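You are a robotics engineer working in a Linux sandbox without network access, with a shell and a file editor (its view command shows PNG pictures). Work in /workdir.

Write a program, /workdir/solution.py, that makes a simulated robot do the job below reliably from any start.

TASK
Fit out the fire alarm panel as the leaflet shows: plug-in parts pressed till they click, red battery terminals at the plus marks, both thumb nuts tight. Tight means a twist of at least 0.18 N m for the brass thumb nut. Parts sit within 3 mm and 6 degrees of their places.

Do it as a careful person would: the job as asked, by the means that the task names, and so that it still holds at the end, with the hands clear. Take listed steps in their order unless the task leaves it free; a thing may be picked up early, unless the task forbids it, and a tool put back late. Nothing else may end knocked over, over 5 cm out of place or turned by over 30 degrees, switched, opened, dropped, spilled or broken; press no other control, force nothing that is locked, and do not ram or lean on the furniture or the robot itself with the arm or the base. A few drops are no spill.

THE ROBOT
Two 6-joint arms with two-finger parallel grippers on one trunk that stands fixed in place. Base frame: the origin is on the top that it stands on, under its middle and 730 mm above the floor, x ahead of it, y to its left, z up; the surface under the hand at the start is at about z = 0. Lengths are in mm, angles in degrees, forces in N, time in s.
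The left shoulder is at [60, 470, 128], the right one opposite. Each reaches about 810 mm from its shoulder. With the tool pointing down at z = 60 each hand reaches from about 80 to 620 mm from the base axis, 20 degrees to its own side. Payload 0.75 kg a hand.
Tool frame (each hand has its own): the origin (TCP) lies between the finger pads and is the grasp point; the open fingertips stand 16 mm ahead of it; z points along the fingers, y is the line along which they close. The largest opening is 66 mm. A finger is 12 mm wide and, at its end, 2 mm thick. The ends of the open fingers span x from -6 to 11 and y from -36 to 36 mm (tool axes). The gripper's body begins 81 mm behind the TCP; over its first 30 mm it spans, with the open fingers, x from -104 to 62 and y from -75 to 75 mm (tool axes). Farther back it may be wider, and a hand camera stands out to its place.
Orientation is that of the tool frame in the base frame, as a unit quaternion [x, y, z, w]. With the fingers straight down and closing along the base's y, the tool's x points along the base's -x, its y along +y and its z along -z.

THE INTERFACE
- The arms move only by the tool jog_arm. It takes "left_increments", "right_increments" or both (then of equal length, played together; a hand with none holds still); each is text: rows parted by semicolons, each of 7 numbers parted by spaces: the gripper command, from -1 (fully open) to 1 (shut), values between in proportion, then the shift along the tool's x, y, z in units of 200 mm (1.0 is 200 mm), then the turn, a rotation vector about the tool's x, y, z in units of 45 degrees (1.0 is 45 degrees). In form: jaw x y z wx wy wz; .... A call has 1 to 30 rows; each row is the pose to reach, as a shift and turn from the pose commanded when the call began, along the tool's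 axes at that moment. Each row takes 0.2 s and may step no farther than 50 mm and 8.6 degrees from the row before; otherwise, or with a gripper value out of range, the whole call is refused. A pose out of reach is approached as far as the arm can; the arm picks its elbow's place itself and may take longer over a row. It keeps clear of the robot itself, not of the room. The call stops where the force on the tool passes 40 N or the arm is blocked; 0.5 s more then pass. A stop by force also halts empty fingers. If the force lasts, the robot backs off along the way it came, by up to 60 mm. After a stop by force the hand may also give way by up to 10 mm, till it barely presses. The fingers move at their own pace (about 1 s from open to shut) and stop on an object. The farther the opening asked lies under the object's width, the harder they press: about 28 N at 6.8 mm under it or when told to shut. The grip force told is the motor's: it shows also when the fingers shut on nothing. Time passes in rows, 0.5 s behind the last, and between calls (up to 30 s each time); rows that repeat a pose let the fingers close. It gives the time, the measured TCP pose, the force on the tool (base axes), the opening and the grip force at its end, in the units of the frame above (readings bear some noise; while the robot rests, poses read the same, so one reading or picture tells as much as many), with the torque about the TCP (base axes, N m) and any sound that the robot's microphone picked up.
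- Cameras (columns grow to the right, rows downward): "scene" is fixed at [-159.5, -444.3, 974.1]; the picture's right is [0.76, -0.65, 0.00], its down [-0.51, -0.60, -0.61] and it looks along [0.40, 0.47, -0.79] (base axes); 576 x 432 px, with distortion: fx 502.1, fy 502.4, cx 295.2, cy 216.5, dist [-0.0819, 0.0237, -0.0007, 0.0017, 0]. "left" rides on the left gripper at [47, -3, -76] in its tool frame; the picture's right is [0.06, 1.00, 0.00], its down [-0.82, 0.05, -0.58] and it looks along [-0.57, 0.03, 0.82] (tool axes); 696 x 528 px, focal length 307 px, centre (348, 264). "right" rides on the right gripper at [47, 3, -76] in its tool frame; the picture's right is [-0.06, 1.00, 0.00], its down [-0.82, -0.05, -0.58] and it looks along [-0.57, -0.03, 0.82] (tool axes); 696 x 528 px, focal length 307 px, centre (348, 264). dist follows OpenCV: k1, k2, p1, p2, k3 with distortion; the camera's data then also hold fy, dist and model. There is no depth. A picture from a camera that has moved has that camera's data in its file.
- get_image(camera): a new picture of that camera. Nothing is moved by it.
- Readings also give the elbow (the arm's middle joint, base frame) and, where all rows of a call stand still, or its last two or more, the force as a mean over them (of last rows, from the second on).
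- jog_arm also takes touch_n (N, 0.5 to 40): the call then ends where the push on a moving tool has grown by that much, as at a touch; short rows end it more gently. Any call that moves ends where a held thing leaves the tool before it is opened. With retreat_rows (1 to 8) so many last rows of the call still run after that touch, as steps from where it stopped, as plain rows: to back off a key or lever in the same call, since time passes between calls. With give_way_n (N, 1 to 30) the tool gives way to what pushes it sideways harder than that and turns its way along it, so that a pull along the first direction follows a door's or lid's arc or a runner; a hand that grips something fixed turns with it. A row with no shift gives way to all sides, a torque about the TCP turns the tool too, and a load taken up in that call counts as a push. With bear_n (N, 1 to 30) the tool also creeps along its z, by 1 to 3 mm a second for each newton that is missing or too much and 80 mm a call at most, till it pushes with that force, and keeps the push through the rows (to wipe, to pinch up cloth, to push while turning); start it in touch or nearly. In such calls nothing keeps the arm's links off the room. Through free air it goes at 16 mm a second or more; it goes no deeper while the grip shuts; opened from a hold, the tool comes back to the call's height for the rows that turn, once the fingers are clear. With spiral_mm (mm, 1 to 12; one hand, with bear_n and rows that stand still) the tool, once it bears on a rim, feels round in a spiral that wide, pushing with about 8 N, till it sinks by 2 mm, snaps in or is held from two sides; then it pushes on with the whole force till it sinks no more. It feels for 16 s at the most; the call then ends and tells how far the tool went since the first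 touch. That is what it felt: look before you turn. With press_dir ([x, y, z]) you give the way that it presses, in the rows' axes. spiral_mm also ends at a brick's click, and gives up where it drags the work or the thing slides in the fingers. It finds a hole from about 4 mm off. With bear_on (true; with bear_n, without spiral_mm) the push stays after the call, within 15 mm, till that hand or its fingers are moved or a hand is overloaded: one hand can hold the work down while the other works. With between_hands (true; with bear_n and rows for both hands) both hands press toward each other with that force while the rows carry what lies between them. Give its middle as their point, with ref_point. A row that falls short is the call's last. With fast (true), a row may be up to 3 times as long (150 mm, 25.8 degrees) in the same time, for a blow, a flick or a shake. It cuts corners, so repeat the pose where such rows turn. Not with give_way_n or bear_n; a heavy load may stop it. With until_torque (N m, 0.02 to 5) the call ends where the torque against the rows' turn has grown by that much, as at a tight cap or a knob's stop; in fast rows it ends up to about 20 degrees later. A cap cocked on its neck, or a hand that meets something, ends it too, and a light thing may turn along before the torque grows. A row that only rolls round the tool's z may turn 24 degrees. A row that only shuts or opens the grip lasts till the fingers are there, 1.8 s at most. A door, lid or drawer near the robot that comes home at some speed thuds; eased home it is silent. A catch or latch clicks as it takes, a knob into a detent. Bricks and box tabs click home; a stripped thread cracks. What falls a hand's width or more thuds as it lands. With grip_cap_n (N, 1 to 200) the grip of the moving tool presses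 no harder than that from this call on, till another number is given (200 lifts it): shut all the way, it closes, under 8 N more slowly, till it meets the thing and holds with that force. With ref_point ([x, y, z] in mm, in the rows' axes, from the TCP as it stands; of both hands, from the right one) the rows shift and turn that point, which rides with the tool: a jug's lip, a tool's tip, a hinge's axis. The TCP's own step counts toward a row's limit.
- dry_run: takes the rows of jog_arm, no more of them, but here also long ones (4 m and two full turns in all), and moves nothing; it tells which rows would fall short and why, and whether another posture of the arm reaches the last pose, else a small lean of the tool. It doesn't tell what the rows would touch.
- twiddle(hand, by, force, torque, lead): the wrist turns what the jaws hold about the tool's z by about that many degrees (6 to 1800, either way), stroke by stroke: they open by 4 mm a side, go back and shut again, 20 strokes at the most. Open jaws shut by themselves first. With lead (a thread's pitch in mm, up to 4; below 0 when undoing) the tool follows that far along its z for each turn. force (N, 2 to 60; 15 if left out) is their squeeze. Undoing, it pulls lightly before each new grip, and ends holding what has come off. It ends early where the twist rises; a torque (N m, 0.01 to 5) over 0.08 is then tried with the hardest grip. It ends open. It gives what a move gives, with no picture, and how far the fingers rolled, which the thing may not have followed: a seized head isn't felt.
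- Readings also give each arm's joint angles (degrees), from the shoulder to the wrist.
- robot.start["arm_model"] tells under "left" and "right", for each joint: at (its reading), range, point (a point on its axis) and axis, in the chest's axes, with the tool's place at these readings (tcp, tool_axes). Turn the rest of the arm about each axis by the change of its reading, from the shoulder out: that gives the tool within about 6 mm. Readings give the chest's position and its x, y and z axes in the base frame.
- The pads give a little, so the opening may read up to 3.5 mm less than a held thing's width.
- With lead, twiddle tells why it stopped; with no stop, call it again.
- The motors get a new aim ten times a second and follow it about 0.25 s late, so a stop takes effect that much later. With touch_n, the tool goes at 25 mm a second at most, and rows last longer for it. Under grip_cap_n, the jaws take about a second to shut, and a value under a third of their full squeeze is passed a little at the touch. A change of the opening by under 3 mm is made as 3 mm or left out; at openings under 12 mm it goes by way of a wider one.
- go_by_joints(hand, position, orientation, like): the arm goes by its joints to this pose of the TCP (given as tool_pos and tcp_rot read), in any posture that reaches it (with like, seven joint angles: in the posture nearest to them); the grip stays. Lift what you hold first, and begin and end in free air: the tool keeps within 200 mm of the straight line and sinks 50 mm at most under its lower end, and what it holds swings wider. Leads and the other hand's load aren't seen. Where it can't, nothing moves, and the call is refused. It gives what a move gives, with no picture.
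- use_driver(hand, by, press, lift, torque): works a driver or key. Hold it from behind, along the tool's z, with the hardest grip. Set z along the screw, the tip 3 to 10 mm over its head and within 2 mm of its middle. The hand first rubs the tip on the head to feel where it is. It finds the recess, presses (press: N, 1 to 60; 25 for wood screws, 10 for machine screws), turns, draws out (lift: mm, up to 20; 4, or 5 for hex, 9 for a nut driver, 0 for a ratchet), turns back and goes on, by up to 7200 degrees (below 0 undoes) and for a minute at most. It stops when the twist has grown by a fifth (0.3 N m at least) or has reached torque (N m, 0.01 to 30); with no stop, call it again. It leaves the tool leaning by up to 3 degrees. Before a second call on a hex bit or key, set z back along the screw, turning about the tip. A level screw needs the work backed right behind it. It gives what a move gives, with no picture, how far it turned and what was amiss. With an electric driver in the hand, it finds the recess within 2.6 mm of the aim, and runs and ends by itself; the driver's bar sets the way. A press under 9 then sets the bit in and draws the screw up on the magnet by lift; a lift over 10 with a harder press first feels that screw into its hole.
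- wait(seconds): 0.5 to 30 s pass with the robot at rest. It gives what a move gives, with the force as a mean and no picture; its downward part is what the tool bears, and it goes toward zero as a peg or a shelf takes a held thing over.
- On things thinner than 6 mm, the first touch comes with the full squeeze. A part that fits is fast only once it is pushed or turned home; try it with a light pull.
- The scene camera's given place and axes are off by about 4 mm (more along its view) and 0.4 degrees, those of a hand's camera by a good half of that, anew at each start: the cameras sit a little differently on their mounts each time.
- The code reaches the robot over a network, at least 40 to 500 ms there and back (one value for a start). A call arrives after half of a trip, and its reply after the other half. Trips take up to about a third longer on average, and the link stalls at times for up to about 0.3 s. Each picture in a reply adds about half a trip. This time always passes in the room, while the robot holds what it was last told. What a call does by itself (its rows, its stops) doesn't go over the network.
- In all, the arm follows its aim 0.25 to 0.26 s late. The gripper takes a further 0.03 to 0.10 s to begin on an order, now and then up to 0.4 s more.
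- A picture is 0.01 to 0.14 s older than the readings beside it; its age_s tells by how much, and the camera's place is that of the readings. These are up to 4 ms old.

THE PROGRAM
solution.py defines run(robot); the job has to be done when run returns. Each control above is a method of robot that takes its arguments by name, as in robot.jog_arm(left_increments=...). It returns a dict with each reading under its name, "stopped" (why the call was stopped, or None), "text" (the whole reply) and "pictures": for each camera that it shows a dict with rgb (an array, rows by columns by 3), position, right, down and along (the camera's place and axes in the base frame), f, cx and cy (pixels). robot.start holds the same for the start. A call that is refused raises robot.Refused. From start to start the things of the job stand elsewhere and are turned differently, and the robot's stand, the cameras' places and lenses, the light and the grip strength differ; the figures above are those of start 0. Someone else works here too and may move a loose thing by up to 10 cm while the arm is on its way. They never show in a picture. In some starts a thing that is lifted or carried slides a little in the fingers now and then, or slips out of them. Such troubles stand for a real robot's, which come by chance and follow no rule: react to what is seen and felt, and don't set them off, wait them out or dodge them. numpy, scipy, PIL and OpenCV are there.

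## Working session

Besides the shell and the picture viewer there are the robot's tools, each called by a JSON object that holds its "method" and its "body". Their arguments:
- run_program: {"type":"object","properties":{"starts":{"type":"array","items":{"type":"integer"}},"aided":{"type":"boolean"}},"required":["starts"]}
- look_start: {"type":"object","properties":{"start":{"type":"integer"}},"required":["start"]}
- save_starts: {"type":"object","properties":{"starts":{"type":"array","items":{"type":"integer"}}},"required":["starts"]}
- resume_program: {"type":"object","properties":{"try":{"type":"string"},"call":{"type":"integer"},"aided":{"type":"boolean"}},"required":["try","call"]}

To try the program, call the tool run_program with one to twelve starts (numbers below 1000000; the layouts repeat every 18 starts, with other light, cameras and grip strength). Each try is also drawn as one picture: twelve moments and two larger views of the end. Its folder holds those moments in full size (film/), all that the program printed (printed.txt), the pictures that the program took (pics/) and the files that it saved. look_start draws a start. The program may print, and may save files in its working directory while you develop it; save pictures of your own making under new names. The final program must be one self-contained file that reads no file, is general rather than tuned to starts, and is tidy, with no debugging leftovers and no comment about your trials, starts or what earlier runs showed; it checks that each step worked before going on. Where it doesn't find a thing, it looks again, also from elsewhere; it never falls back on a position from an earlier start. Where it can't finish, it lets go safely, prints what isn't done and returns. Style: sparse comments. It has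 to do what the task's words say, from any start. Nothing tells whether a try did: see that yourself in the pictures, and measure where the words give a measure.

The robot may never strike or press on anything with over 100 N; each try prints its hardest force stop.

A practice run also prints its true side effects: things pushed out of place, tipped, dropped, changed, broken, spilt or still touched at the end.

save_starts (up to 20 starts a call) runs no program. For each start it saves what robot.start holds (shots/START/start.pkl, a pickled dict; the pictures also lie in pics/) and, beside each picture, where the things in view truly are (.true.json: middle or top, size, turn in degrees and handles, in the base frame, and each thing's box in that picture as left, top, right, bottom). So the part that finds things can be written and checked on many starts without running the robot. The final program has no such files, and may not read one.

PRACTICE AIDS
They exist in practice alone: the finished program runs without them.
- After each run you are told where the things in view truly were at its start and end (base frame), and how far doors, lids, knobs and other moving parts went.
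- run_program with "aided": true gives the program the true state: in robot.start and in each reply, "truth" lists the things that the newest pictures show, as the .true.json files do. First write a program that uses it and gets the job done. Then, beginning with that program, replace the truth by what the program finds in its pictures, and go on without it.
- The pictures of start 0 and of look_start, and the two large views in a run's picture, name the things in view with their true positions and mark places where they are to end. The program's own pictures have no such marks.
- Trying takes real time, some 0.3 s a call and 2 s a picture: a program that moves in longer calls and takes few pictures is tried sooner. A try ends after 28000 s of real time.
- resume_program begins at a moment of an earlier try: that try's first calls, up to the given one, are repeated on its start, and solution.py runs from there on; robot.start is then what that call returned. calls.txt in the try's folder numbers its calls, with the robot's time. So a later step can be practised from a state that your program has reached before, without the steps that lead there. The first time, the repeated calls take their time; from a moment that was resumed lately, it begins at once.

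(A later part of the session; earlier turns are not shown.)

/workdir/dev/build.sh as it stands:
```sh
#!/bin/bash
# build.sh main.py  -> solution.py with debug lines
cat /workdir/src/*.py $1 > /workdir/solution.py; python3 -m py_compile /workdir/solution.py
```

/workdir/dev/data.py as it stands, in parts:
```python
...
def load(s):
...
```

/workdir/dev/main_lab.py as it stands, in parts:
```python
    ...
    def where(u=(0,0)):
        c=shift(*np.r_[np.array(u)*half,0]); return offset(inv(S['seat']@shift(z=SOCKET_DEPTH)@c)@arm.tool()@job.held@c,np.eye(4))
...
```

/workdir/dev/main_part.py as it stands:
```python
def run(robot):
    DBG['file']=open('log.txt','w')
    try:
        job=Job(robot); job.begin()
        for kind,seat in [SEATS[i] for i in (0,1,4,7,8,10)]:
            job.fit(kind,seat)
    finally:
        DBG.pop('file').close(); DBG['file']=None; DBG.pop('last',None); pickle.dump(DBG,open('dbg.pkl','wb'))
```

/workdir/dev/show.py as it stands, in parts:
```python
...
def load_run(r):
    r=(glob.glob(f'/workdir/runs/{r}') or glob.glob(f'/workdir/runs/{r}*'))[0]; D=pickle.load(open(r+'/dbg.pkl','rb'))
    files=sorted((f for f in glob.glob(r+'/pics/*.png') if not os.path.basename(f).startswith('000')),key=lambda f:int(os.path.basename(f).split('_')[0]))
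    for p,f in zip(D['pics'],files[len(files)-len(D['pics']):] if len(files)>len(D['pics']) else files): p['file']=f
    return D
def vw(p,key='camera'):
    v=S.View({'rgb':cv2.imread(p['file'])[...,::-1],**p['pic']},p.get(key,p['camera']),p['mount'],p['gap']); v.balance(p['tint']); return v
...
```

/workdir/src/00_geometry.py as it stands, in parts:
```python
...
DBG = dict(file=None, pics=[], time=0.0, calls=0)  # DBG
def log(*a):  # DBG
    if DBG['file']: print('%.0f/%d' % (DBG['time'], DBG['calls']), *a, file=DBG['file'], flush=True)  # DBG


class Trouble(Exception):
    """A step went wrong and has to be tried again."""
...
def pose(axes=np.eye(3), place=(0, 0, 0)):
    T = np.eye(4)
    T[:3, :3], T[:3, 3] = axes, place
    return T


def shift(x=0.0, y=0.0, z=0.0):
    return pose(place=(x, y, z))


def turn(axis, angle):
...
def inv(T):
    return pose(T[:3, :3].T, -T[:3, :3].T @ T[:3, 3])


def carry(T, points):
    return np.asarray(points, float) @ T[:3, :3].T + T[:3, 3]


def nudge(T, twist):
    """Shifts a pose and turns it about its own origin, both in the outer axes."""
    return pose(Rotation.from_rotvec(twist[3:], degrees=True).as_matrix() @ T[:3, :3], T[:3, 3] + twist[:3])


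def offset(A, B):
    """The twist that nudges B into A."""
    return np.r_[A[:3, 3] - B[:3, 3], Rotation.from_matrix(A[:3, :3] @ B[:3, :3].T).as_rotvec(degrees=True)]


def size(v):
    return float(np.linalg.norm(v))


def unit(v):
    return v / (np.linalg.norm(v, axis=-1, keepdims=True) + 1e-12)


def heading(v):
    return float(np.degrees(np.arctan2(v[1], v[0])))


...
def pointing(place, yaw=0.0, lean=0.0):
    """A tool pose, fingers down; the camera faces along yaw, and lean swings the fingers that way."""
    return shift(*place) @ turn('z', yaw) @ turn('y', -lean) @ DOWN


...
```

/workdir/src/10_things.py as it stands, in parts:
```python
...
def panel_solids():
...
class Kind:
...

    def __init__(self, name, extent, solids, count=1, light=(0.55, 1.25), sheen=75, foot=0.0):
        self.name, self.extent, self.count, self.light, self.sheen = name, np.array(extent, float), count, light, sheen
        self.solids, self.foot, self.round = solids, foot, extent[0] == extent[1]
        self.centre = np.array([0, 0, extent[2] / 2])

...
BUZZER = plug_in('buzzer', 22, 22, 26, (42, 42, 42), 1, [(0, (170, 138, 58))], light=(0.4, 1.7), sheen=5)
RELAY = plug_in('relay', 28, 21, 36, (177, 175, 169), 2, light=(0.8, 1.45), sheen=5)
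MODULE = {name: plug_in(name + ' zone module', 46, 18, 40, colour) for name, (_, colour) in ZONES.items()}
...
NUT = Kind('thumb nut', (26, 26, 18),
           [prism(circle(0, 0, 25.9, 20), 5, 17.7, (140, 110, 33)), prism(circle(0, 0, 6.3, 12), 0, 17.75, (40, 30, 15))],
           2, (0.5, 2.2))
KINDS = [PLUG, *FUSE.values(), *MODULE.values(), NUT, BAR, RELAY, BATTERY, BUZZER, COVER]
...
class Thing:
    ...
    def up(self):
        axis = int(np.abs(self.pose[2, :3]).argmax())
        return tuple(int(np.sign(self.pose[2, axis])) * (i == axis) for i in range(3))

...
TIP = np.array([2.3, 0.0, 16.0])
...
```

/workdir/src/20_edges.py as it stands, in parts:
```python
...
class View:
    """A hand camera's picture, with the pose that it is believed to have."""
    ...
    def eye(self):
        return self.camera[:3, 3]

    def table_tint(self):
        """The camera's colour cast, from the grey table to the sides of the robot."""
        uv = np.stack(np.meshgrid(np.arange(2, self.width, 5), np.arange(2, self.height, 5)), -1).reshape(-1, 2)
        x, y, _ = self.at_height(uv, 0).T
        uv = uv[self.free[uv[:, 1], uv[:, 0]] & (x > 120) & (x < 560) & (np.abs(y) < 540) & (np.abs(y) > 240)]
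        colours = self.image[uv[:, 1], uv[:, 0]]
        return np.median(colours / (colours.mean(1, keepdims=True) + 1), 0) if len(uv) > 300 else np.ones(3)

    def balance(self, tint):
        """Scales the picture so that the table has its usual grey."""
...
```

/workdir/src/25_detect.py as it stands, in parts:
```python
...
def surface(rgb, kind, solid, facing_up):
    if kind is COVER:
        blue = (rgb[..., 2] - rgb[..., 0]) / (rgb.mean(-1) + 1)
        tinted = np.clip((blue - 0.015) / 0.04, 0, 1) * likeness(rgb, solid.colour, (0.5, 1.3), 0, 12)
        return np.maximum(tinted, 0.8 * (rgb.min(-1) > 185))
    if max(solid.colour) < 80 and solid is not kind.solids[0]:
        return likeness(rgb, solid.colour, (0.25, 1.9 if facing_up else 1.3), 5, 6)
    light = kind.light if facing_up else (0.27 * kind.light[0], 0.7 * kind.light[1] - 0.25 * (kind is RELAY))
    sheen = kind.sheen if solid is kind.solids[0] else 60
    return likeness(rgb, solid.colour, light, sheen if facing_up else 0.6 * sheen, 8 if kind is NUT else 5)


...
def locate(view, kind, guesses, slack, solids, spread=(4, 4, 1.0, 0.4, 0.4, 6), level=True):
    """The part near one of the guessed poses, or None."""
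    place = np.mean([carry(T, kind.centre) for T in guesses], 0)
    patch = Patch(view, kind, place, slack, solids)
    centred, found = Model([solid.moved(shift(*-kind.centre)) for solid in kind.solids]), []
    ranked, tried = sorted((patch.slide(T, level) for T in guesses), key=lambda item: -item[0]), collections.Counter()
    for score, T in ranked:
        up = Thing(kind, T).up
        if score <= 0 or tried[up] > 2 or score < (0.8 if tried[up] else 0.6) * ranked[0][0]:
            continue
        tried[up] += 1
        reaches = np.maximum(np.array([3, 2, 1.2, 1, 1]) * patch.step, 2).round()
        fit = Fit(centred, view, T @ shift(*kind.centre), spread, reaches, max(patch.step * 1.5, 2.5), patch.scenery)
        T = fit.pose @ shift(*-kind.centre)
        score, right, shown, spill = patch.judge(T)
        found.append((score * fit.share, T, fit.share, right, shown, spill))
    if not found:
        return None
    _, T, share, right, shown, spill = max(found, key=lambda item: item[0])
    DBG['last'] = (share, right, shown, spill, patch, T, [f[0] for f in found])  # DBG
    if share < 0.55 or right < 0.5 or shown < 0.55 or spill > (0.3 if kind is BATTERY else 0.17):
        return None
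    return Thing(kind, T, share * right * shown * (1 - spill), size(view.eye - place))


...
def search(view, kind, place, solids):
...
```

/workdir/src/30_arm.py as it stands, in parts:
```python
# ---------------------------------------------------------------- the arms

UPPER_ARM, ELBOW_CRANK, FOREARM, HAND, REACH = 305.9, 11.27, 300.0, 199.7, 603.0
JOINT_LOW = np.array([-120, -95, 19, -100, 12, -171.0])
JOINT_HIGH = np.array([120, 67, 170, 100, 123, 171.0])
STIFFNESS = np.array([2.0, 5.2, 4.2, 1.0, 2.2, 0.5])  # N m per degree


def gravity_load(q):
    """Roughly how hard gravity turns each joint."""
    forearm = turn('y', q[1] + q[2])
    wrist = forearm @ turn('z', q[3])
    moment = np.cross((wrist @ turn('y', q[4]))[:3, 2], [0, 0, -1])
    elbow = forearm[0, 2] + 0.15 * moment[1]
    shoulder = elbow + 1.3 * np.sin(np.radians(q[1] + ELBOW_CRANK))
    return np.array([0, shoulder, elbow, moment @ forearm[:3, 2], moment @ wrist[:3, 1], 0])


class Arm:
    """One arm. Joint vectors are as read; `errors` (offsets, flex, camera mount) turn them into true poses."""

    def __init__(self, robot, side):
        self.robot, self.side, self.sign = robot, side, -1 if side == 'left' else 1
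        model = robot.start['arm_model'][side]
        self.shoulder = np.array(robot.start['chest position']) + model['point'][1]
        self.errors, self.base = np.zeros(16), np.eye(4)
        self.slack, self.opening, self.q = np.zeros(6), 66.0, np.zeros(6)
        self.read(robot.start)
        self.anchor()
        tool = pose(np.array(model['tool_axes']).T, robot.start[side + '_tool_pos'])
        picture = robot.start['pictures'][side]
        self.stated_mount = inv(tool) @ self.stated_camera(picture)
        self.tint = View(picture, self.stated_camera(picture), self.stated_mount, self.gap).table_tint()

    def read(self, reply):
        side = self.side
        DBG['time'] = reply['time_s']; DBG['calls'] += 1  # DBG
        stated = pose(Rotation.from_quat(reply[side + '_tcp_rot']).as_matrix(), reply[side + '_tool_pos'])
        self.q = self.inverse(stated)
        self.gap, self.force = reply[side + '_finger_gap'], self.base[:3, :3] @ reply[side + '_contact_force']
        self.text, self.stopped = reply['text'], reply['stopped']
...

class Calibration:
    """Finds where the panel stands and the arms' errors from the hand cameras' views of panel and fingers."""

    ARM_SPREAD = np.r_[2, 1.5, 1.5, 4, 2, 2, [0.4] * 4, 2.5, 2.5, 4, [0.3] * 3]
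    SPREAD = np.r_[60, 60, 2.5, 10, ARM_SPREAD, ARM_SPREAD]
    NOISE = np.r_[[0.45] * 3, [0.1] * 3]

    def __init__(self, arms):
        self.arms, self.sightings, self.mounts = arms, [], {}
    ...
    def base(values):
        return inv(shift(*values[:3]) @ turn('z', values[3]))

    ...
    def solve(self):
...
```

View /tmp/m.png

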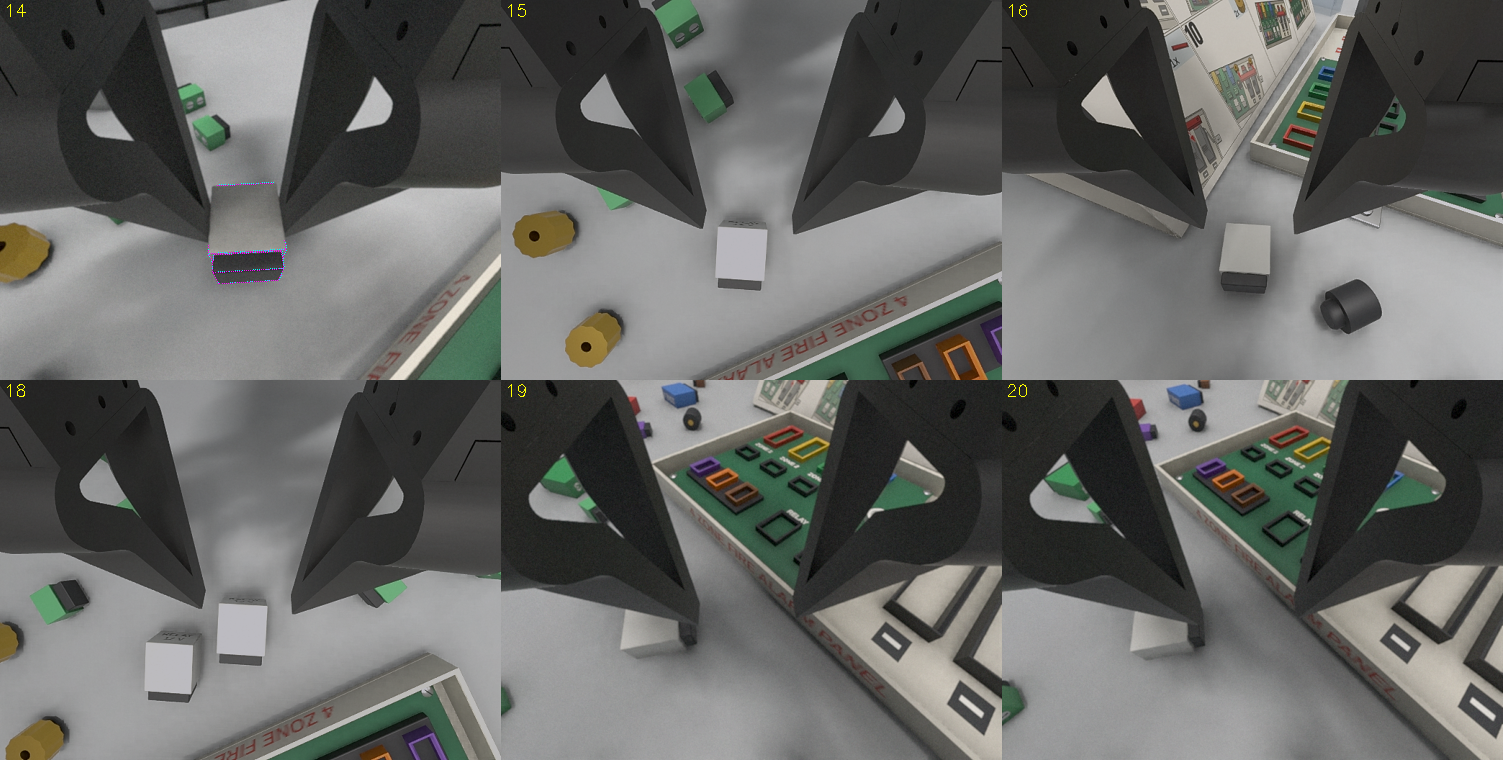

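```bash
cd /workdir && cat > /tmp/b4.py <<'E'
import sys; sys.path.insert(0,'/workdir/dev')
from show import *
D=load_run('011_start4')
for i,px in ((15,(360,175)),(18,(360,200)),(16,(358,185)),(13,(355,180))):
    v=vw(D['pics'][i]); x,y=px
    print(i,v.soft[y-5:y+5,x-5:x+5].mean((0,1)),'table',v.soft[y-5:y+5,x+70:x+80].mean((0,1)),v.soft[20:60,300:400].mean((0,1)),D['pics'][i]['tint'])
E
python3 /tmp/b4.py; python3 - <<'E'
import cv2
im=cv2.imread('/workdir/start0/pics/000_scene.png'); print(im.shape)
E
ls /workdir/pics /workdir/runs/004_start0/pics | head -30
```

```text
15 [165.99 164.49 171.42] table [133.8  134.16 134.61] [95.71 93.24 91.45] [1.   1.01 0.97]
18 [170.5  169.09 175.89] table [115.12 115.26 115.  ] [92.26 88.75 86.55] [1.   1.01 0.97]
16 [139.93 138.19 132.2 ] table [81.83 82.8  82.38] [111.96 112.51 112.59] [1.   1.01 0.97]
13 [113.59 112.86 108.34] table [81.89 82.84 82.52] [121.1  121.28 121.26] [0.95 1.02 1.01]
(432, 576, 3)
/workdir/pics:

/workdir/runs/004_start0/pics:
000_left.json
000_left.png
000_right.json
000_right.png
000_scene.json
000_scene.png
002_left.json
002_left.png
005_left.json
005_left.png
007_left.json
007_left.png
009_left.json
009_left.png
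012_left.json
012_left.png
014_left.json
014_left.png
017_left.json
017_left.png
019_left.json
019_left.png
023_left.json
023_left.png
026_left.json
026_left.png
030_left.json
```

```bash
cd /workdir && grep -n -B8 -A10 "left the tool" runs/009_start0/log.txt | cut -c1-220 | head -70; grep -c PLAN runs/009_start0/log.txt; grep -l "left the tool" runs/*/log.txt; cat runs/009_start0/printed.txt | tail -30 | cut -c1-300
```

```text
121-288/104 PLAN brown fuse left cost 2.4 23.0 37.0 [ -5.39 280.8    6.  ] (0, 1, 0) -> [-20. 314.   0.] False [ 35.  30.  94. -21.  84. -26.] [  -2.   35.  100.   33.   93. -149.]
122-288/104    way 0 0
123-296/106    hover 30 [0.76 0.98 1.   0.03] [-0.06  0.63  0.14 -0.23 -0.1   0.18]
124-299/107       settle [ 2.12 -0.38  1.79 -0.15  0.1   0.12]
125-301/108       settle [-0.6   0.75 -1.6   0.05 -0.13  0.2 ]
126-302/109    at grip [ 0.01  0.58  0.54  0.17 -0.01 -0.14] [-0.8  0.2  1. ]
127-303/110    gap 22.0 23.0
128-304/111    way 70 0
129:311/112    stopped: stopped in row 30 (left hand): the held thing left the tool; the commanded pose is now the measured one
130:311/112 TROUBLE the left arm was stopped: stopped in row 30 (left hand): the held thing left the tool; the commanded pose is now the measured one
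131-311/112 PLAN brown fuse left cost 1.0 23.0 37.0 [ -3.76 281.1   26.3 ] (0, 1, 0) -> [-20. 314.   0.] False [ 36.  32.  89. -22.  93. -26.] [  -1.   31.  103.   31.   88. -148.]
132-311/112    way 90 0
133-320/115    hover 31 [0.42 0.98 0.33 0.03] None
134-320/115    new brown fuse [-135.74  313.5     6.  ] (0, 1, 0) 0.57 []
135-320/115 TROUBLE the brown fuse is not where it was
136-320/115 PLAN brown fuse left cost 1.7 23.0 37.0 [-135.74  313.5     6.  ] (0, 1, 0) -> [-95. 364.   0.] False [ -6.  -8. 157.  55.  46.  46.] [ 57.   8. 146. -63.  63. 153.]
137-320/115    way 0 0
138-334/118    hover 32 [0.83 0.97 1.   0.01] [-3.94  1.91 -0.36  0.31  0.08 -0.25]
139-338/119       settle [  2.46 -14.82 -20.33   0.3   -0.32  -0.57]
140-339/120       settle [  2.64 -14.81 -20.23   0.37  -0.33  -0.39]
18
runs/009_start0/log.txt
```

```bash
cd /workdir && grep -n "PLAN\|TROUBLE\|in hand" runs/009_start0/log.txt | cut -c1-190; python3 - <<'E'
import json,glob
for f in glob.glob('/workdir/shots/0/pics/*scene.true.json'):
    d=json.load(open(f)); d=d if isinstance(d,list) else d['things']
    for t in d: print({k:v for k,v in t.items() if k not in('box',)})
E
```

```text
43:115/34 PLAN terminal plug left cost 2.2 21.0 35.0 [-165.04   45.26    7.5 ] (0, 1, 0) -> [-270.   14.    0.] False [ 70.  47.  65.  -8. 104.  -6.] [  58.   28.  112.   59.   67. -134.]
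52:146/44    in hand 16 [ 0.94  0.99  0.82 -0.  ] [ 0.24 -0.11  0.68 -0.05  0.4  -0.13]
54:152/47 PLAN terminal plug left cost 0.1 15.0 29.0 [-270.    14.    10.5] (0, 0, 1) -> [-2.  12.   9.8] True [ 83.  21. 101.  -4.  58.  22.] [ 53.  41.  65.  -4.  75. -38.]
62:178/56    in hand 18 [ 0.46  0.62  0.81 -0.  ] [ 5.02  0.14  0.69 -0.21  8.63 -0.08]
67:182/60    in hand 19 [ 0.35  0.53  0.53 -0.  ] [ 6.92  7.56 -8.69 -1.17  2.24  1.19]
71:184/62    in hand 20 [ 0.27  0.57  0.68 -0.  ] [3.89 5.2  2.25 0.59 6.7  0.17]
80:200/69 PLAN terminal plug left cost 1.1 21.0 35.0 [-189.18   -0.26    7.5 ] (0, 1, 0) -> [-220.   14.    0.] False [ 80.  54.  52. -20. 109. -25.] [  54.   23.  119.   67.   55. -131.]
88:222/78    in hand 23 [ 0.98  0.98  0.83 -0.  ] [-0.77 -0.14  1.37 -0.04 -0.98  0.04]
90:228/81 PLAN terminal plug left cost 0.1 15.0 29.0 [-220.    14.    10.5] (0, 0, 1) -> [-2.  52.   9.8] True [76. 23. 98. -4. 59. 35.] [ 50.  34.  76.  -4.  70. -41.]
97:250/88    in hand 25 [ 0.59  0.56  0.82 -0.  ] [ 3.69 -0.54  5.68  1.23  3.46  0.17]
102:255/92    in hand 26 [ 0.36  0.7   0.89 -0.  ] [ 6.79  0.   -2.96  0.02 21.48  0.39]
107:258/95    in hand 27 [ 0.39  0.64  0.9  -0.  ] [ 2.41 -0.05  4.85 -0.35 16.1  -0.12]
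116:284/102 PLAN brown fuse left cost 1.5 23.0 37.0 [-57.15 257.58   6.  ] (0, 1, 0) -> [-20. 314.   0.] False [ 41.  29.  98. -17.  86. -17.] [  -2.   33.  101.   32.   91. -148.]
120:288/104 TROUBLE the brown fuse is not where it was
121:288/104 PLAN brown fuse left cost 2.4 23.0 37.0 [ -5.39 280.8    6.  ] (0, 1, 0) -> [-20. 314.   0.] False [ 35.  30.  94. -21.  84. -26.] [  -2.   35.  100.   33.   93. -149.]
130:311/112 TROUBLE the left arm was stopped: stopped in row 30 (left hand): the held thing left the tool; the commanded pose is now the measured one
131:311/112 PLAN brown fuse left cost 1.0 23.0 37.0 [ -3.76 281.1   26.3 ] (0, 1, 0) -> [-20. 314.   0.] False [ 36.  32.  89. -22.  93. -26.] [  -1.   31.  103.   31.   88. -148.]
135:320/115 TROUBLE the brown fuse is not where it was
136:320/115 PLAN brown fuse left cost 1.7 23.0 37.0 [-135.74  313.5     6.  ] (0, 1, 0) -> [-95. 364.   0.] False [ -6.  -8. 157.  55.  46.  46.] [ 57.   8. 146. -63.  63. 153.]
143:346/124 TROUBLE the brown fuse was not gripped well
144:346/124 PLAN brown fuse left cost 2.0 23.0 37.0 [-139.64  315.42    6.  ] (0, 1, 0) -> [-45. 339.   0.] False [ -4. -10. 157.  51.  45.  52.] [  -6.   30.  107.   30.   90. -152.]
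151:360/132 TROUBLE the brown fuse was not gripped well
152:360/132 PLAN brown fuse left cost 2.0 23.0 37.0 [-139.62  315.08    6.  ] (0, 1, 0) -> [-45. 339.   0.] False [ -4. -10. 157.  51.  45.  52.] [  -6.   30.  107.   30.   90. -152.]
159:374/140 TROUBLE the brown fuse was not gripped well
160:374/140 PLAN brown fuse left cost 2.0 23.0 37.0 [-139.63  315.09    6.  ] (0, 1, 0) -> [-45. 339.   0.] False [ -4. -10. 157.  51.  45.  52.] [  -6.   30.  107.   30.   90. -152.]
167:388/148 TROUBLE the brown fuse was not gripped well
168:388/148 PLAN brown fuse left cost 2.0 23.0 37.0 [-139.69  315.18    6.  ] (0, 1, 0) -> [-45. 339.   0.] False [ -4. -10. 157.  51.  45.  52.] [  -6.   30.  107.   30.   90. -152.]
175:401/156 TROUBLE the brown fuse was not gripped well
176:401/156 PLAN buzzer left cost 3.2 22.0 30.0 [-144.1   129.08   11.  ] (0, 1, 0) -> [-195.   39.    0.] False [ 64.  34.  88. -12.  92. -12.] [ 97.  24. 119. -74.  61. 137.]
183:428/164    in hand 38 [ 0.93  0.99  0.81 -0.  ] [-0.07 -0.06 -1.86 -0.22  1.98  0.14]
185:434/167 PLAN buzzer left cost 0.1 22.0 36.0 [-195.   39.   13.] (0, 0, 1) -> [ 12.  -20.    9.8] True [ 72.  20. 103.  -4.  58.   1.] [ 54.  49.  49.  -4.  82. -67.]
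192:456/174    in hand 40 [ 0.66  0.87  0.82 -0.  ] [-0.76  0.09 -0.14  1.04  1.77  0.41]
197:459/177    in hand 41 [ 0.8   0.88  0.83 -0.  ] [ 0.91 -0.43 -1.08  1.82  1.22 -0.07]
202:463/181    in hand 42 [ 0.71  0.88  0.82 -0.  ] [ 0.15 -0.2  -0.29  1.31 -0.35  0.4 ]
211:480/188 PLAN relay left cost 1.9 28.0 42.0 [-105.18  270.07   10.5 ] (0, 1, 0) -> [-70. 264.   0.] False [ 52.  18. 117. -26.  75. -27.] [   6.   25.  115.   38.   83. -148.]
219:499/196    in hand 45 [0.95 0.97 0.86 0.04] [-0.39 -0.07  0.56  0.36  2.28  0.19]
221:505/199 PLAN relay left cost 0.1 21.0 35.0 [-70. 264.  18.] (0, 0, 1) -> [-58.  -13.    9.8] True [ 33.   4. 126.  -4.  51.  -8.] [59. 38. 69. -4. 73. 58.]
228:526/206    in hand 47 [0.47 0.99 0.57 0.1 ] [  78.4    99.66   35.04  -14.07  120.5  -120.26]
233:530/210    in hand 48 [0.47 0.99 0.57 0.1 ] [  76.98  100.17   24.43  -13.99  119.97 -120.73]
238:534/214    in hand 49 [0.47 0.99 0.57 0.1 ] [  76.31  101.01   25.08  -14.16  119.92 -120.37]
245:556/218 PLAN blue zone module left cost 1.3 46.0 60.0 [-32.37 440.8    9.  ] (0, 1, 0) -> [-32.37 440.8    0.  ] False [  9.  27. 103. -20.  86. -19.] [ 28.  19. 124. -51.  75. 146.]
253:580/226    in hand 52 [0.96 0.99 0.9  0.  ] [ 0.19 -0.03  1.47  0.8   2.35  0.06]
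255:586/229 PLAN blue zone module left cost 0.1 18.0 32.0 [-32.37 440.8   20.  ] (0, 0, 1) -> [55.  12.   9.8] True [ -2.   2. 127.  -4.  52.  -3.] [48. 50. 45. -4. 85. 47.]
263:610/238    in hand 54 [ 0.67  0.44  0.84 -0.  ] [-0.16  0.01  2.58 -0.16  9.12 -0.41]
268:614/242    in hand 55 [ 0.53  0.47  0.83 -0.  ] [ 1.72 -0.08 -1.53 -0.36  9.62  0.73]
273:618/246    in hand 56 [ 0.6   0.44  0.85 -0.  ] [-1.09  0.24  5.76 -0.11  9.34 -0.92]
{'name': 'standby battery', 'centre': [426.0, -213.0, 29.0], 'size': [24.0, 97.0, 57.0], 'yaw': -86.0, 'tilt': 0, 'foot_top_z': [0.0, 57.0]}
{'name': 'standby battery', 'centre': [438.0, -320.0, 29.0], 'size': [24.0, 97.0, 57.0], 'yaw': 113.0, 'tilt': 0, 'foot_top_z': [0.0, 57.0]}
{'name': 'red clamp bar', 'centre': [335.0, -273.0, 5.0], 'size': [123.0, 18.0, 10.0], 'yaw': -78.0, 'tilt': 0, 'foot_top_z': [0.0, 10.0]}
{'name': 'red zone module', 'centre': [250.0, 251.0, 9.0], 'size': [18.0, 46.0, 40.0], 'yaw': -86.0, 'tilt': 90, 'foot_top_z': [0.0, 18.0]}
{'name': 'green terminal plug', 'centre': [123.0, 151.0, 8.0], 'size': [21.0, 15.0, 21.0], 'yaw': -147.0, 'tilt': 90, 'foot_top_z': [0.0, 15.0]}
{'name': 'yellow zone module', 'centre': [202.0, 421.0, 9.0], 'size': [18.0, 46.0, 40.0], 'yaw': 10.0, 'tilt': 90, 'foot_top_z': [0.0, 18.0]}
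{'name': 'green terminal plug', 'centre': [225.0, 95.0, 8.0], 'size': [21.0, 15.0, 21.0], 'yaw': 14.0, 'tilt': 90, 'foot_top_z': [0.0, 15.0]}
{'name': 'green zone module', 'centre': [424.0, 292.0, 9.0], 'size': [18.0, 46.0, 40.0], 'yaw': 109.0, 'tilt': 90, 'foot_top_z': [0.0, 18.0]}
{'name': 'green terminal plug', 'centre': [182.0, 168.0, 8.0], 'size': [21.0, 15.0, 21.0], 'yaw': 94.0, 'tilt': 90, 'foot_top_z': [0.0, 15.0]}
{'name': 'blue zone module', 'centre': [361.0, 490.0, 9.0], 'size': [18.0, 46.0, 40.0], 'yaw': 147.0, 'tilt': 90, 'foot_top_z': [0.0, 18.0]}
{'name': 'green terminal plug', 'centre': [201.0, 49.0, 8.0], 'size': [21.0, 15.0, 21.0], 'yaw': -13.0, 'tilt': 90, 'foot_top_z': [0.0, 15.0]}
{'name': 'purple fuse', 'centre': [553.0, 421.0, 6.0], 'size': [12.0, 23.0, 21.0], 'yaw': 35.0, 'tilt': 90, 'foot_top_z': [0.0, 12.0]}
{'name': 'orange fuse', 'centre': [492.0, 272.0, 6.0], 'size': [12.0, 23.0, 21.0], 'yaw': -148.0, 'tilt': 90, 'foot_top_z': [0.0, 12.0]}
{'name': 'brown fuse', 'centre': [333.0, 308.0, 6.0], 'size': [12.0, 23.0, 21.0], 'yaw': 118.0, 'tilt': 90, 'foot_top_z': [0.0, 12.0]}
{'name': 'white relay', 'centre': [288.0, 320.0, 11.0], 'size': [21.0, 28.0, 36.0], 'yaw': 90.0, 'tilt': 90, 'foot_top_z': [0.0, 21.0]}
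{'name': 'white relay', 'centre': [582.0, 315.0, 11.0], 'size': [21.0, 28.0, 36.0], 'yaw': -14.0, 'tilt': 90, 'foot_top_z': [0.0, 21.0]}
```

```bash
cd /workdir && grep DRY runs/011_start1/log.txt | cut -c1-330; cat dev/t_plan.py dev/t_world.py; ls /tmp/world*.pkl | wc -l; cp runs/004_start0/pics/000_scene.png /tmp/x.png; python3 - <<'E'
import cv2,glob
fs=sorted(glob.glob('/workdir/runs/004_start0/pics/*.png'))
print(len(fs))
E
```

```text
0/2 DRY [-4, -10, 157, 51, 45, 52] [239.49 372.66  15.5 ] left hand would fall short: row 1 (row 1: the arm would meet the robot's body; short by 11.0 mm and 3.0 degrees; no clear posture reaches the last pose from here; it does with the tool turned by [-12.0, 8.0, -6.0] degrees about the base axes)
0/2 DRY [-4, -5, 150, 51, 45, 52] [280.52 375.53  19.78] every row is in reach
0/2 DRY [-4, 0, 143, 51, 48, 52] [313.3  372.22  25.59] every row is in reach
0/2 DRY [-4, 5, 136, 51, 52, 52] [342.47 367.28  30.73] every row is in reach
0/2 DRY [-4, -10, 150, 0, 45, 0] [241.47 482.81   5.17] every row is in reach
0/2 DRY [-4, -10, 150, 0, 45, 170] [241.47 482.81   5.17] every row is in reach
0/2 DRY [40, -5, 150, 0, 60, 0] [152.46 392.27   5.43] every row is in reach
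0/2 DRY [40, 0, 145, 0, 75, 0] [138.98 403.58  29.38] left hand would fall short: row 1 (row 1: the arm would meet the robot's body; short by 48.0 mm and 7.0 degrees; no clear posture reaches the last pose from here)
import sys,time; sys.path.insert(0,'/workdir/dev')
from t_world import *
def bench_of(s):
    D=load(s); r=type('R',(),{})(); r.start=pickle.load(open(f'/workdir/shots/{s}/start.pkl','rb')); b=S.Bench(r)
    b.calibration.values=D['cal'].copy(); b.calibration.values[2]-=1.1; b.calibration.publish()
    W=pickle.load(open(f'/tmp/world{s}.pkl','rb')); L=W['leaflet'] if s!=17 else shift(115,50)
    w=World(b.arms,L); w.things=[Thing(KINDS[k],T) for k,T in W['things'] if not (abs(T[0,3])<30 and abs(T[1,3])<185)]
    for a in b.arms: a.q=a.aim(a.rest_pose())
    return b,w
if __name__=='__main__':
  verbose='v' in sys.argv
  for s in [int(a) for a in sys.argv[1:] if a!='v']:
    b,w=bench_of(s); n=0; t0=time.time(); worst=0
    for kind,seat in SEATS:
        L=w.loose(kind)
        if not L: continue
        t=min(L,key=lambda t:size(t.centre-seat[:3,3]))
        for k in range(6):
            t1=time.time()
            try: p=Planner(w,t,kind.alike(seat)).plan()
            except Trouble as e: print(s,'TROUBLE',e,t.centre); w.things.remove(t); break
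            n+=1; a=p.arm; P=t.pose@p.grip; G=p.goal@p.grip; worst=max(worst,time.time()-t1)
            if verbose: print('%-18s %-5s cost %.1f w %d/%d'%(kind.name,a.side,p.cost,p.width,p.opening),t.centre.round(),t.up,'->',p.goal[:3,3].round(),'tilt %.0f %.0f'%tuple(np.degrees(np.arccos(np.clip([-P[2,2],-G[2,2]],-1,1)))),a.aim(P).round(),a.aim(G).round(),'%.1fs'%(time.time()-t1))
            try:
                for o in b.arms:
                    if o is not a: o.q=o.aim(o.rest_pose())
                Sweep(a,w.space(a),p.opening,None,5).way(P@shift(z=-BACK_OFF)); a.q=a.aim(shift(z=LIFT)@P)
                Sweep(a,w.space(a,t),p.width,Thing(kind,inv(p.grip)).box(),5).way(shift(z=LIFT)@G); a.q=a.aim(G@shift(z=-BACK_OFF))
            except Trouble as e: print(s,'WAY',kind.name,e)
            t.pose=p.goal
            if p.final: t.fitted=True; break
        else: print(s,'LOOP',kind.name)
    print(s,n,'moves %.0f s worst %.0f'%(time.time()-t0,worst),flush=True)
import sys,time; sys.path.insert(0,'/workdir/dev')
from t_det import *
def world_of(s,D,verbose=False):
    r=type('R',(),{})(); r.start=pickle.load(open(f'/workdir/shots/{s}/start.pkl','rb')); b=S.Bench(r)
    b.calibration.values=D['cal'].copy(); b.calibration.values[2]-=1.1; b.calibration.publish()
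    V=[view_of(S,p,'seen') for p in D['pics']]
    if verbose: S.DBG['file']=sys.stdout
    L=find_leaflet(V[:-9]); w=World(b.arms,L)
    return b,w,V,L
if __name__=='__main__':
  verbose='v' in sys.argv
  for s in [int(a) for a in sys.argv[1:] if a!='v']:
    D=load(s); TT=true_things(D); t0=time.time(); b,w,V,L=world_of(s,D,verbose); t1=time.time(); S.DBG['searches']=0
    for i,v in enumerate(V):
        if verbose: print('view',i)
        w.take_in(v)
    print(s,'leaflet',L[:2,3],'%.1f'%heading(L[:3,0]),'%.0f+%.0f s'%(t1-t0,time.time()-t1),S.DBG['searches'],'missing',[k.name for k in w.missing()],'extra',[(k.name,[(t.centre[:2].round(),round(t.quality,2)) for t in w.loose(k)]) for k in KINDS if len(w.loose(k))>k.count],flush=True)
    for t in TT:
        c=[u for u in w.loose(t.kind) if size(u.centre-t.centre)<15]
        if not c: print('   not found',t.kind.name,t.centre); continue
        u=c[0]; ax=2 if t.up!=UPRIGHT else 0
        ang=wrap(heading(u.pose[:3,ax])-heading(t.pose[:3,ax]),180 if (ax==0 and t.kind is not BATTERY) else 360)
        if u.up!=t.up or (abs(ang)>8 and not (t.kind.round and ax==0)): print('   wrong',t.kind.name,u.up,ang,u.quality,u.distance)
    pickle.dump(dict(things=[(KINDS.index(t.kind),t.pose) for t in w.things],leaflet=L),open(f'/tmp/world{s}.pkl','wb'))
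18
34
```

```bash
cd /workdir && cp -r src /tmp/src_old && python3 - <<'E'
s=open('src/30_arm.py').read()
head,tail=s.split("class Calibration:")
new='''# ---------------------------------------------------------------- the arms

UPPER_ARM, ELBOW_CRANK, FOREARM, HAND, REACH = 305.85, 11.23, 300.0, 199.7, 603.0
JOINT_LOW = np.array([-120, -95, 19, -100, 12, -171.0])
JOINT_HIGH = np.array([120, 67, 153, 100, 123, 171.0])
STIFFNESS = np.array([2.0, 5.2, 4.2, 1.0, 2.2, 0.5])  # N m per degree
HEAVY = np.array([False, True, True, False, False, False])
NO_FORCE = np.zeros(3)


def gravity_load(q):
    """Roughly how hard gravity turns each joint."""
    forearm = turn('y', q[1] + q[2])
    wrist = forearm @ turn('z', q[3])
    moment = np.cross((wrist @ turn('y', q[4]))[:3, 2], [0, 0, -1])
    elbow = forearm[0, 2] + 0.15 * moment[1]
    shoulder = elbow + 1.3 * np.sin(np.radians(q[1] + ELBOW_CRANK))
    return np.array([0, shoulder, elbow, moment @ forearm[:3, 2], moment @ wrist[:3, 1], 0])


def slopes(function, q):
    """The twist of a pose for a degree at each joint."""
    T = function(q)
    return np.array([offset(function(q + step), T) for step in np.eye(6) * 0.01]).T * 100


class Arm:
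    """One arm. Joint vectors are as read; `errors` (offsets, flex, camera mount) turn them into true poses.

    The joints stick: `slack` tells for each, from -1 to 1, to which side of its play it was last driven.
    """

    def __init__(self, robot, side):
        self.robot, self.side, self.sign = robot, side, -1 if side == 'left' else 1
        model = robot.start['arm_model'][side]
        self.shoulder = np.round(robot.start['chest position']) + model['point'][1]
        self.errors, self.base = np.zeros(16), np.eye(4)
        self.slack, self.opening, self.clicked = np.zeros(6), 66.0, False
        self.read(robot.start)
        self.anchor()
        picture = robot.start['pictures'][side]
        axes = Rotation.from_matrix(np.array([picture['right'], picture['down'], picture['along']]).T).as_matrix()
        camera = pose(axes, picture['position'])
        self.stated_mount = inv(self.forward(self.q)) @ camera
        self.tint = View(picture, camera, self.stated_mount, self.gap).table_tint()

    def read(self, reply):
        side, weights = self.side, 1 / np.r_[[0.15] * 3, [0.035] * 3]
        DBG['time'] = reply['time_s']; DBG['calls'] += 1  # DBG
        stated = pose(Rotation.from_quat(reply[side + '_tcp_rot']).as_matrix(), reply[side + '_tool_pos'])
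        angles = np.delete(reply[side + '_joint angles'], 2)
        J, miss = slopes(self.forward, angles) * weights[:, None], offset(stated, self.forward(angles)) * weights
        self.q = angles + np.linalg.solve(J.T @ J + np.eye(6) / 0.03 ** 2, J.T @ miss)
        self.gap, self.force = reply[side + '_finger_gap'], self.base[:3, :3] @ reply[side + '_contact_force']
        self.text, self.stopped = reply['text'], reply['stopped']
        self.clicked |= 'snap' in self.text
        if 'heard' in self.text or 'short' in self.text: log('   TEXT', [l for l in self.text.split('\\n') if 'heard' in l or 'short' in l])  # DBG
        return reply

    def elbow(self, q):
        return shift(*self.shoulder) @ turn('z', self.sign * q[0]) @ turn('y', q[1] + ELBOW_CRANK) @ shift(z=UPPER_ARM)

    def forward(self, q):
        wrist = self.elbow(q) @ turn('y', q[2] - ELBOW_CRANK) @ shift(z=FOREARM) @ turn('z', self.sign * q[3])
        return wrist @ turn('y', q[4]) @ turn('z', self.sign * q[5]) @ shift(z=HAND)

    def inverse(self, T):
        w = T[:3, 3] - HAND * T[:3, 2] - self.shoulder
        reach = np.clip(size(w), 10, UPPER_ARM + FOREARM - 1e-6)
        bend = np.degrees(np.arccos((reach ** 2 - UPPER_ARM ** 2 - FOREARM ** 2) / (2 * UPPER_ARM * FOREARM)))
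        lift = np.degrees(np.arctan2(size(w[:2]), w[2])
                          - np.arccos((reach ** 2 + UPPER_ARM ** 2 - FOREARM ** 2) / (2 * reach * UPPER_ARM)))
        M = (turn('z', heading(w)) @ turn('y', lift + bend)).T[:3, :3] @ T[:3, :3]
        return np.array([self.sign * heading(w), lift - ELBOW_CRANK, bend + ELBOW_CRANK, self.sign * heading(M[:, 2]),
                         np.degrees(np.arccos(np.clip(M[2, 2], -1, 1))), self.sign * heading([-M[2, 0], M[2, 1]])])

    @staticmethod
    def bend(q, errors):
        return errors[:6] + np.r_[0, errors[6:10], 0] * gravity_load(q)

    def tool(self, q=None):
        q = self.q if q is None else q
        return self.base @ self.forward(q + self.bend(q, self.errors))

    def mount(self):
        return nudge(self.stated_mount, self.errors[10:])

    def aim(self, T):
        q = self.inverse(inv(self.base) @ T)
        return q - self.bend(q - self.errors[:6], self.errors)

    def reachable(self, T):
        """The pose, leaning just so far that the wrist is within reach."""
        ray = T[:3, 3] - carry(self.base, self.shoulder)
        allowed = np.arccos(np.clip((size(ray) ** 2 + HAND ** 2 - REACH ** 2) / (2 * size(ray) * HAND), -1, 1))
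        excess = np.degrees(np.arccos(np.clip(unit(ray) @ T[:3, 2], -1, 1)) - allowed)
        return nudge(T, np.r_[0, 0, 0, excess * unit(np.cross(T[:3, 2], ray))]) if excess > 0 else T

    def margin(self, T):
        """Degrees left to the nearest joint limit at this pose."""
        q = self.aim(T)
        return float(min((q - JOINT_LOW).min(), (JOINT_HIGH - q).min()))

    def rest_pose(self):
        return self.base @ pointing((260, -self.sign * 440, 210))

    def viewing(self, target, distance, yaw, lean, row=200):
        """The tool pose that shows the target in the middle of that row of the picture."""
        T = pointing((0, 0, 0), yaw, lean)
        camera = T @ self.mount()
        return shift(*(target - carry(camera, distance * unit(np.array([0, (row - 264) / 307, 1]))))) @ T

    def look(self):
        reply = self.robot.get_image(camera=self.side)
        picture = reply['pictures'][self.side]
        DBG['calls'] += 1; DBG['keys'] = list(reply)  # DBG
        view = View(picture, self.tool() @ self.mount(), self.mount(), self.gap)
        view.arm, view.q = self, self.q
        view.balance(self.tint)
        view.index = len(DBG['pics']); DBG['pics'].append(dict(pic={k: v for k, v in picture.items() if k != 'rgb'}, side=self.side, q=self.q, gap=self.gap, camera=view.camera, mount=view.mount, base=self.base, tint=self.tint, truth=reply.get('truth'), time=DBG['time'], call=DBG['calls']))  # DBG
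        return view

    def command(self, q, slack):
        """The pose to ask for so that the joints, which sag and stick, come to rest at q."""
        load = gravity_load(q)[1]
        sag = np.array([0, 0.65 * load - 0.5, 0, 0, 0, 0])
        friction = np.array([0.14, 0.4 + 0.13 * abs(load), 0.4, 0.17, 0.2, 0.2])
        return self.forward(q - sag + friction * slack)

    def give(self, q, force):
        """How far the joints yield when the fingertips push with that force."""
        return np.degrees(slopes(lambda q: self.tool(q) @ shift(*TIP), q)[:3].T / 1000) @ force / STIFFNESS

    def fine(self, q, point=shift(*TIP)):
        """Joint steps that take a point a millimetre along x and y, sparing the heavy joints, and straight down."""
        J, side = slopes(lambda q: self.tool(q) @ point, q), np.zeros((6, 3))
        side[[0, 4, 5]] = np.linalg.inv(J[np.ix_([0, 1, 5], [0, 4, 5])])
        down = -J[2] / STIFFNESS * HEAVY
        down -= side @ (J @ down)[[0, 1, 5]]
        return side[:, :2], down / -(J[2] @ down)

    def anchor(self):
        """Takes the present pose, which has to be in free air, as the outcome of the standing command."""
        self.aimed, self.ordered = self.q, self.command(self.q, self.slack)

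    def jog(self, rows, **options):
        jaw = np.clip(1 - self.opening / 33, -1, 1)
        text = '; '.join(' '.join('%.5f' % v for v in (jaw, *row[:3] / 200, *row[3:] / 45)) for row in rows)
        self.ordered = self.ordered @ nudge(np.eye(4), rows[-1])
        self.read(self.robot.jog_arm(**{self.side + '_increments': text}, **options))
        if self.stopped or 'now the measured one' in self.text:
            self.aimed, self.ordered = self.q, self.forward(self.q)
        if self.stopped:
            log('   stopped:', self.stopped)  # DBG
            raise Trouble('the %s arm was %s' % (self.side, self.stopped))

    def steer(self, steps):
        """Goes through joint vectors, each with its slack and with a further turn that makes the joints push."""
        poses = [self.ordered]
        for q, slack, push in steps:
            start = poses[-1]
            change = offset(self.command(q + push, slack), start)
            count = int(max(size(change[:3]) / 48, size(change[3:]) / 8.3)) + 1
            poses += [nudge(start, change * k / count) for k in range(1, count + 1)]
        self.aimed, self.slack, _ = steps[-1]
        while len(poses) > 1:
            rows = [offset(inv(poses[0]) @ T, np.eye(4)) for T in poses[1:31]]
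            rows = list(itertools.takewhile(lambda row: size(row[3:]) < 170, rows))
            self.ordered = poses[0]
            self.jog(rows)
            poses = [self.ordered] + poses[len(rows) + 1:]

    def between(self, start, goal, step):
        change = offset(self.forward(goal), self.forward(start))
        count = int(max(size(change[:3]) / step, size(change[3:]) / 6.5, np.abs(goal - start).max() / 6.5)) + 1
        return [start + (goal - start) * k / count for k in range(1, count + 1)]

    def traced(self, path):
        """Steps through these joint vectors, with the slack that each move takes up."""
        steps = [(self.aimed, self.slack, 0)]
        for q in path:
            steps.append((q, np.clip(steps[-1][1] + (q - steps[-1][0]) / 0.08, -1, 1), 0))
        return steps[1:]

    def follow(self, stations, step=30.0):
        """Moves through joint vectors in free air."""
        legs = zip([self.aimed, *stations], stations)
        self.steer(self.traced([q for a, b in legs for q in self.between(a, b, step)]))
        self.anchor()

    def straight(self, *goals, step=12.0):
        path = []
        for start, goal in zip([self.tool(self.aimed), *goals], goals):
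            change = offset(goal, start)
            count = int(max(size(change[:3]) / step, size(change[3:]) / 6)) + 1
            path += [self.aim(self.reachable(nudge(start, change * k / count))) for k in range(1, count + 1)]
        return path

    def slide(self, *goals, step=12.0):
        """Moves the tool in straight lines through these poses."""
        self.follow(self.straight(*goals, step=step))

    def settle(self, goal, within, tries=3, by=()):
        """Comes down to the pose, each time from the same side of the joints' play; returns what is left over."""
        q = self.aim(self.reachable(goal))
        down = self.fine(q)[1]
        above = q - 3 * down - np.where(down < 0, -0.17, 0.17)
        lead = self.straight(*by, self.tool(above))[:-1]
        for _ in range(tries):
            self.follow([*lead, above, above, q])
            miss, lead = offset(self.tool(q) @ shift(*TIP), self.tool() @ shift(*TIP)), []
            log('      settle', miss)  # DBG
            if size(miss * [1, 1, 0.5, 0.5, 0.5, 1]) < within:
                break
        return miss

    def set_jaws(self, opening, **options):
        self.opening = opening
        self.jog([np.zeros(6)], **options)


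'''
open('src/30_arm.py','w').write(new+"class Calibration:"+tail)
s=open('src/10_things.py').read()
s=s.replace("light=(0.55, 1.25), sheen=75, foot=0.0):","light=(0.55, 1.25), sheen=75, tolerance=5, foot=0.0):")
s=s.replace("self.centre = np.array([0, 0, extent[2] / 2])","self.centre, self.tolerance = np.array([0, 0, extent[2] / 2]), tolerance")
s=s.replace("light=(0.8, 1.45), sheen=5)","light=(0.8, 1.45), sheen=5, tolerance=9)")
s=s.replace("2, (0.5, 2.2))","2, (0.5, 2.2), tolerance=8)")
open('src/10_things.py','w').write(s)
s=open('src/25_detect.py').read()
s=s.replace("8 if kind is NUT else 5)","kind.tolerance)")
s=s.replace("    if not found:\n        return None","    DBG['last'] = (0, 0, 0, 0, patch, guesses[0], [])  # DBG\n    if not found:\n        return None")
open('src/25_detect.py','w').write(s)
E
dev/build.sh dev/main_part.py; cat > /tmp/b5.py <<'E'
import sys; sys.path.insert(0,'/workdir/dev')
from show import *
D=load_run('011_start4')
for i,pl in ((15,(-170,14)),(18,(-170,64)),(16,(63.7,248)),(13,(-140,-23))):
    v=vw(D['pics'][i]); t=search(v,RELAY,np.array([*pl,10.]),panel_solids()); print(i,t and t.centre,np.array(DBG['last'][:4]))
E
python3 /tmp/b5.py; ls runs/004_start0/pics | tr '\n' ' ' | sed 's/[0-9]*_[a-z]*.json//g'
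```

```text
15 [-169.76   14.47   11.42] [0.93 0.67 1.   0.  ]
18 [-171.06   63.07   11.25] [0.96 0.64 1.   0.  ]
16 [ 63.92 248.37   9.48] [0.96 0.98 1.   0.08]
13 [-140.64  -21.65   11.44] [0.98 0.91 1.   0.09]
 000_left.png  000_right.png  000_scene.png  002_left.png  005_left.png  007_left.png  009_left.png  012_left.png  014_left.png  017_left.png  019_left.png  023_left.png  026_left.png  030_left.png  034_left.png  038_left.png  042_left.png  046_left.png  050_left.png  054_left.png  059_right.png  062_right.png  064_right.png  067_right.png  072_right.png  075_right.png  079_right.png  083_right.png  086_right.png  090_right.png  094_right.png  097_right.png  101_right.png  105_right.png 
```

```bash
cd /workdir && python3 - <<'E'
import cv2,glob,numpy as np
fs=['002_left','005_left','059_right','067_right','072_right','079_right','083_right','090_right','097_right']
ims=[cv2.resize(cv2.imread(f'runs/004_start0/pics/{f}.png'),None,fx=.72,fy=.72,interpolation=cv2.INTER_AREA) for f in fs]
cv2.imwrite('/tmp/m.png',np.vstack([np.hstack(ims[i:i+3]) for i in (0,3,6)]))
E
```

```text
(no output)
```

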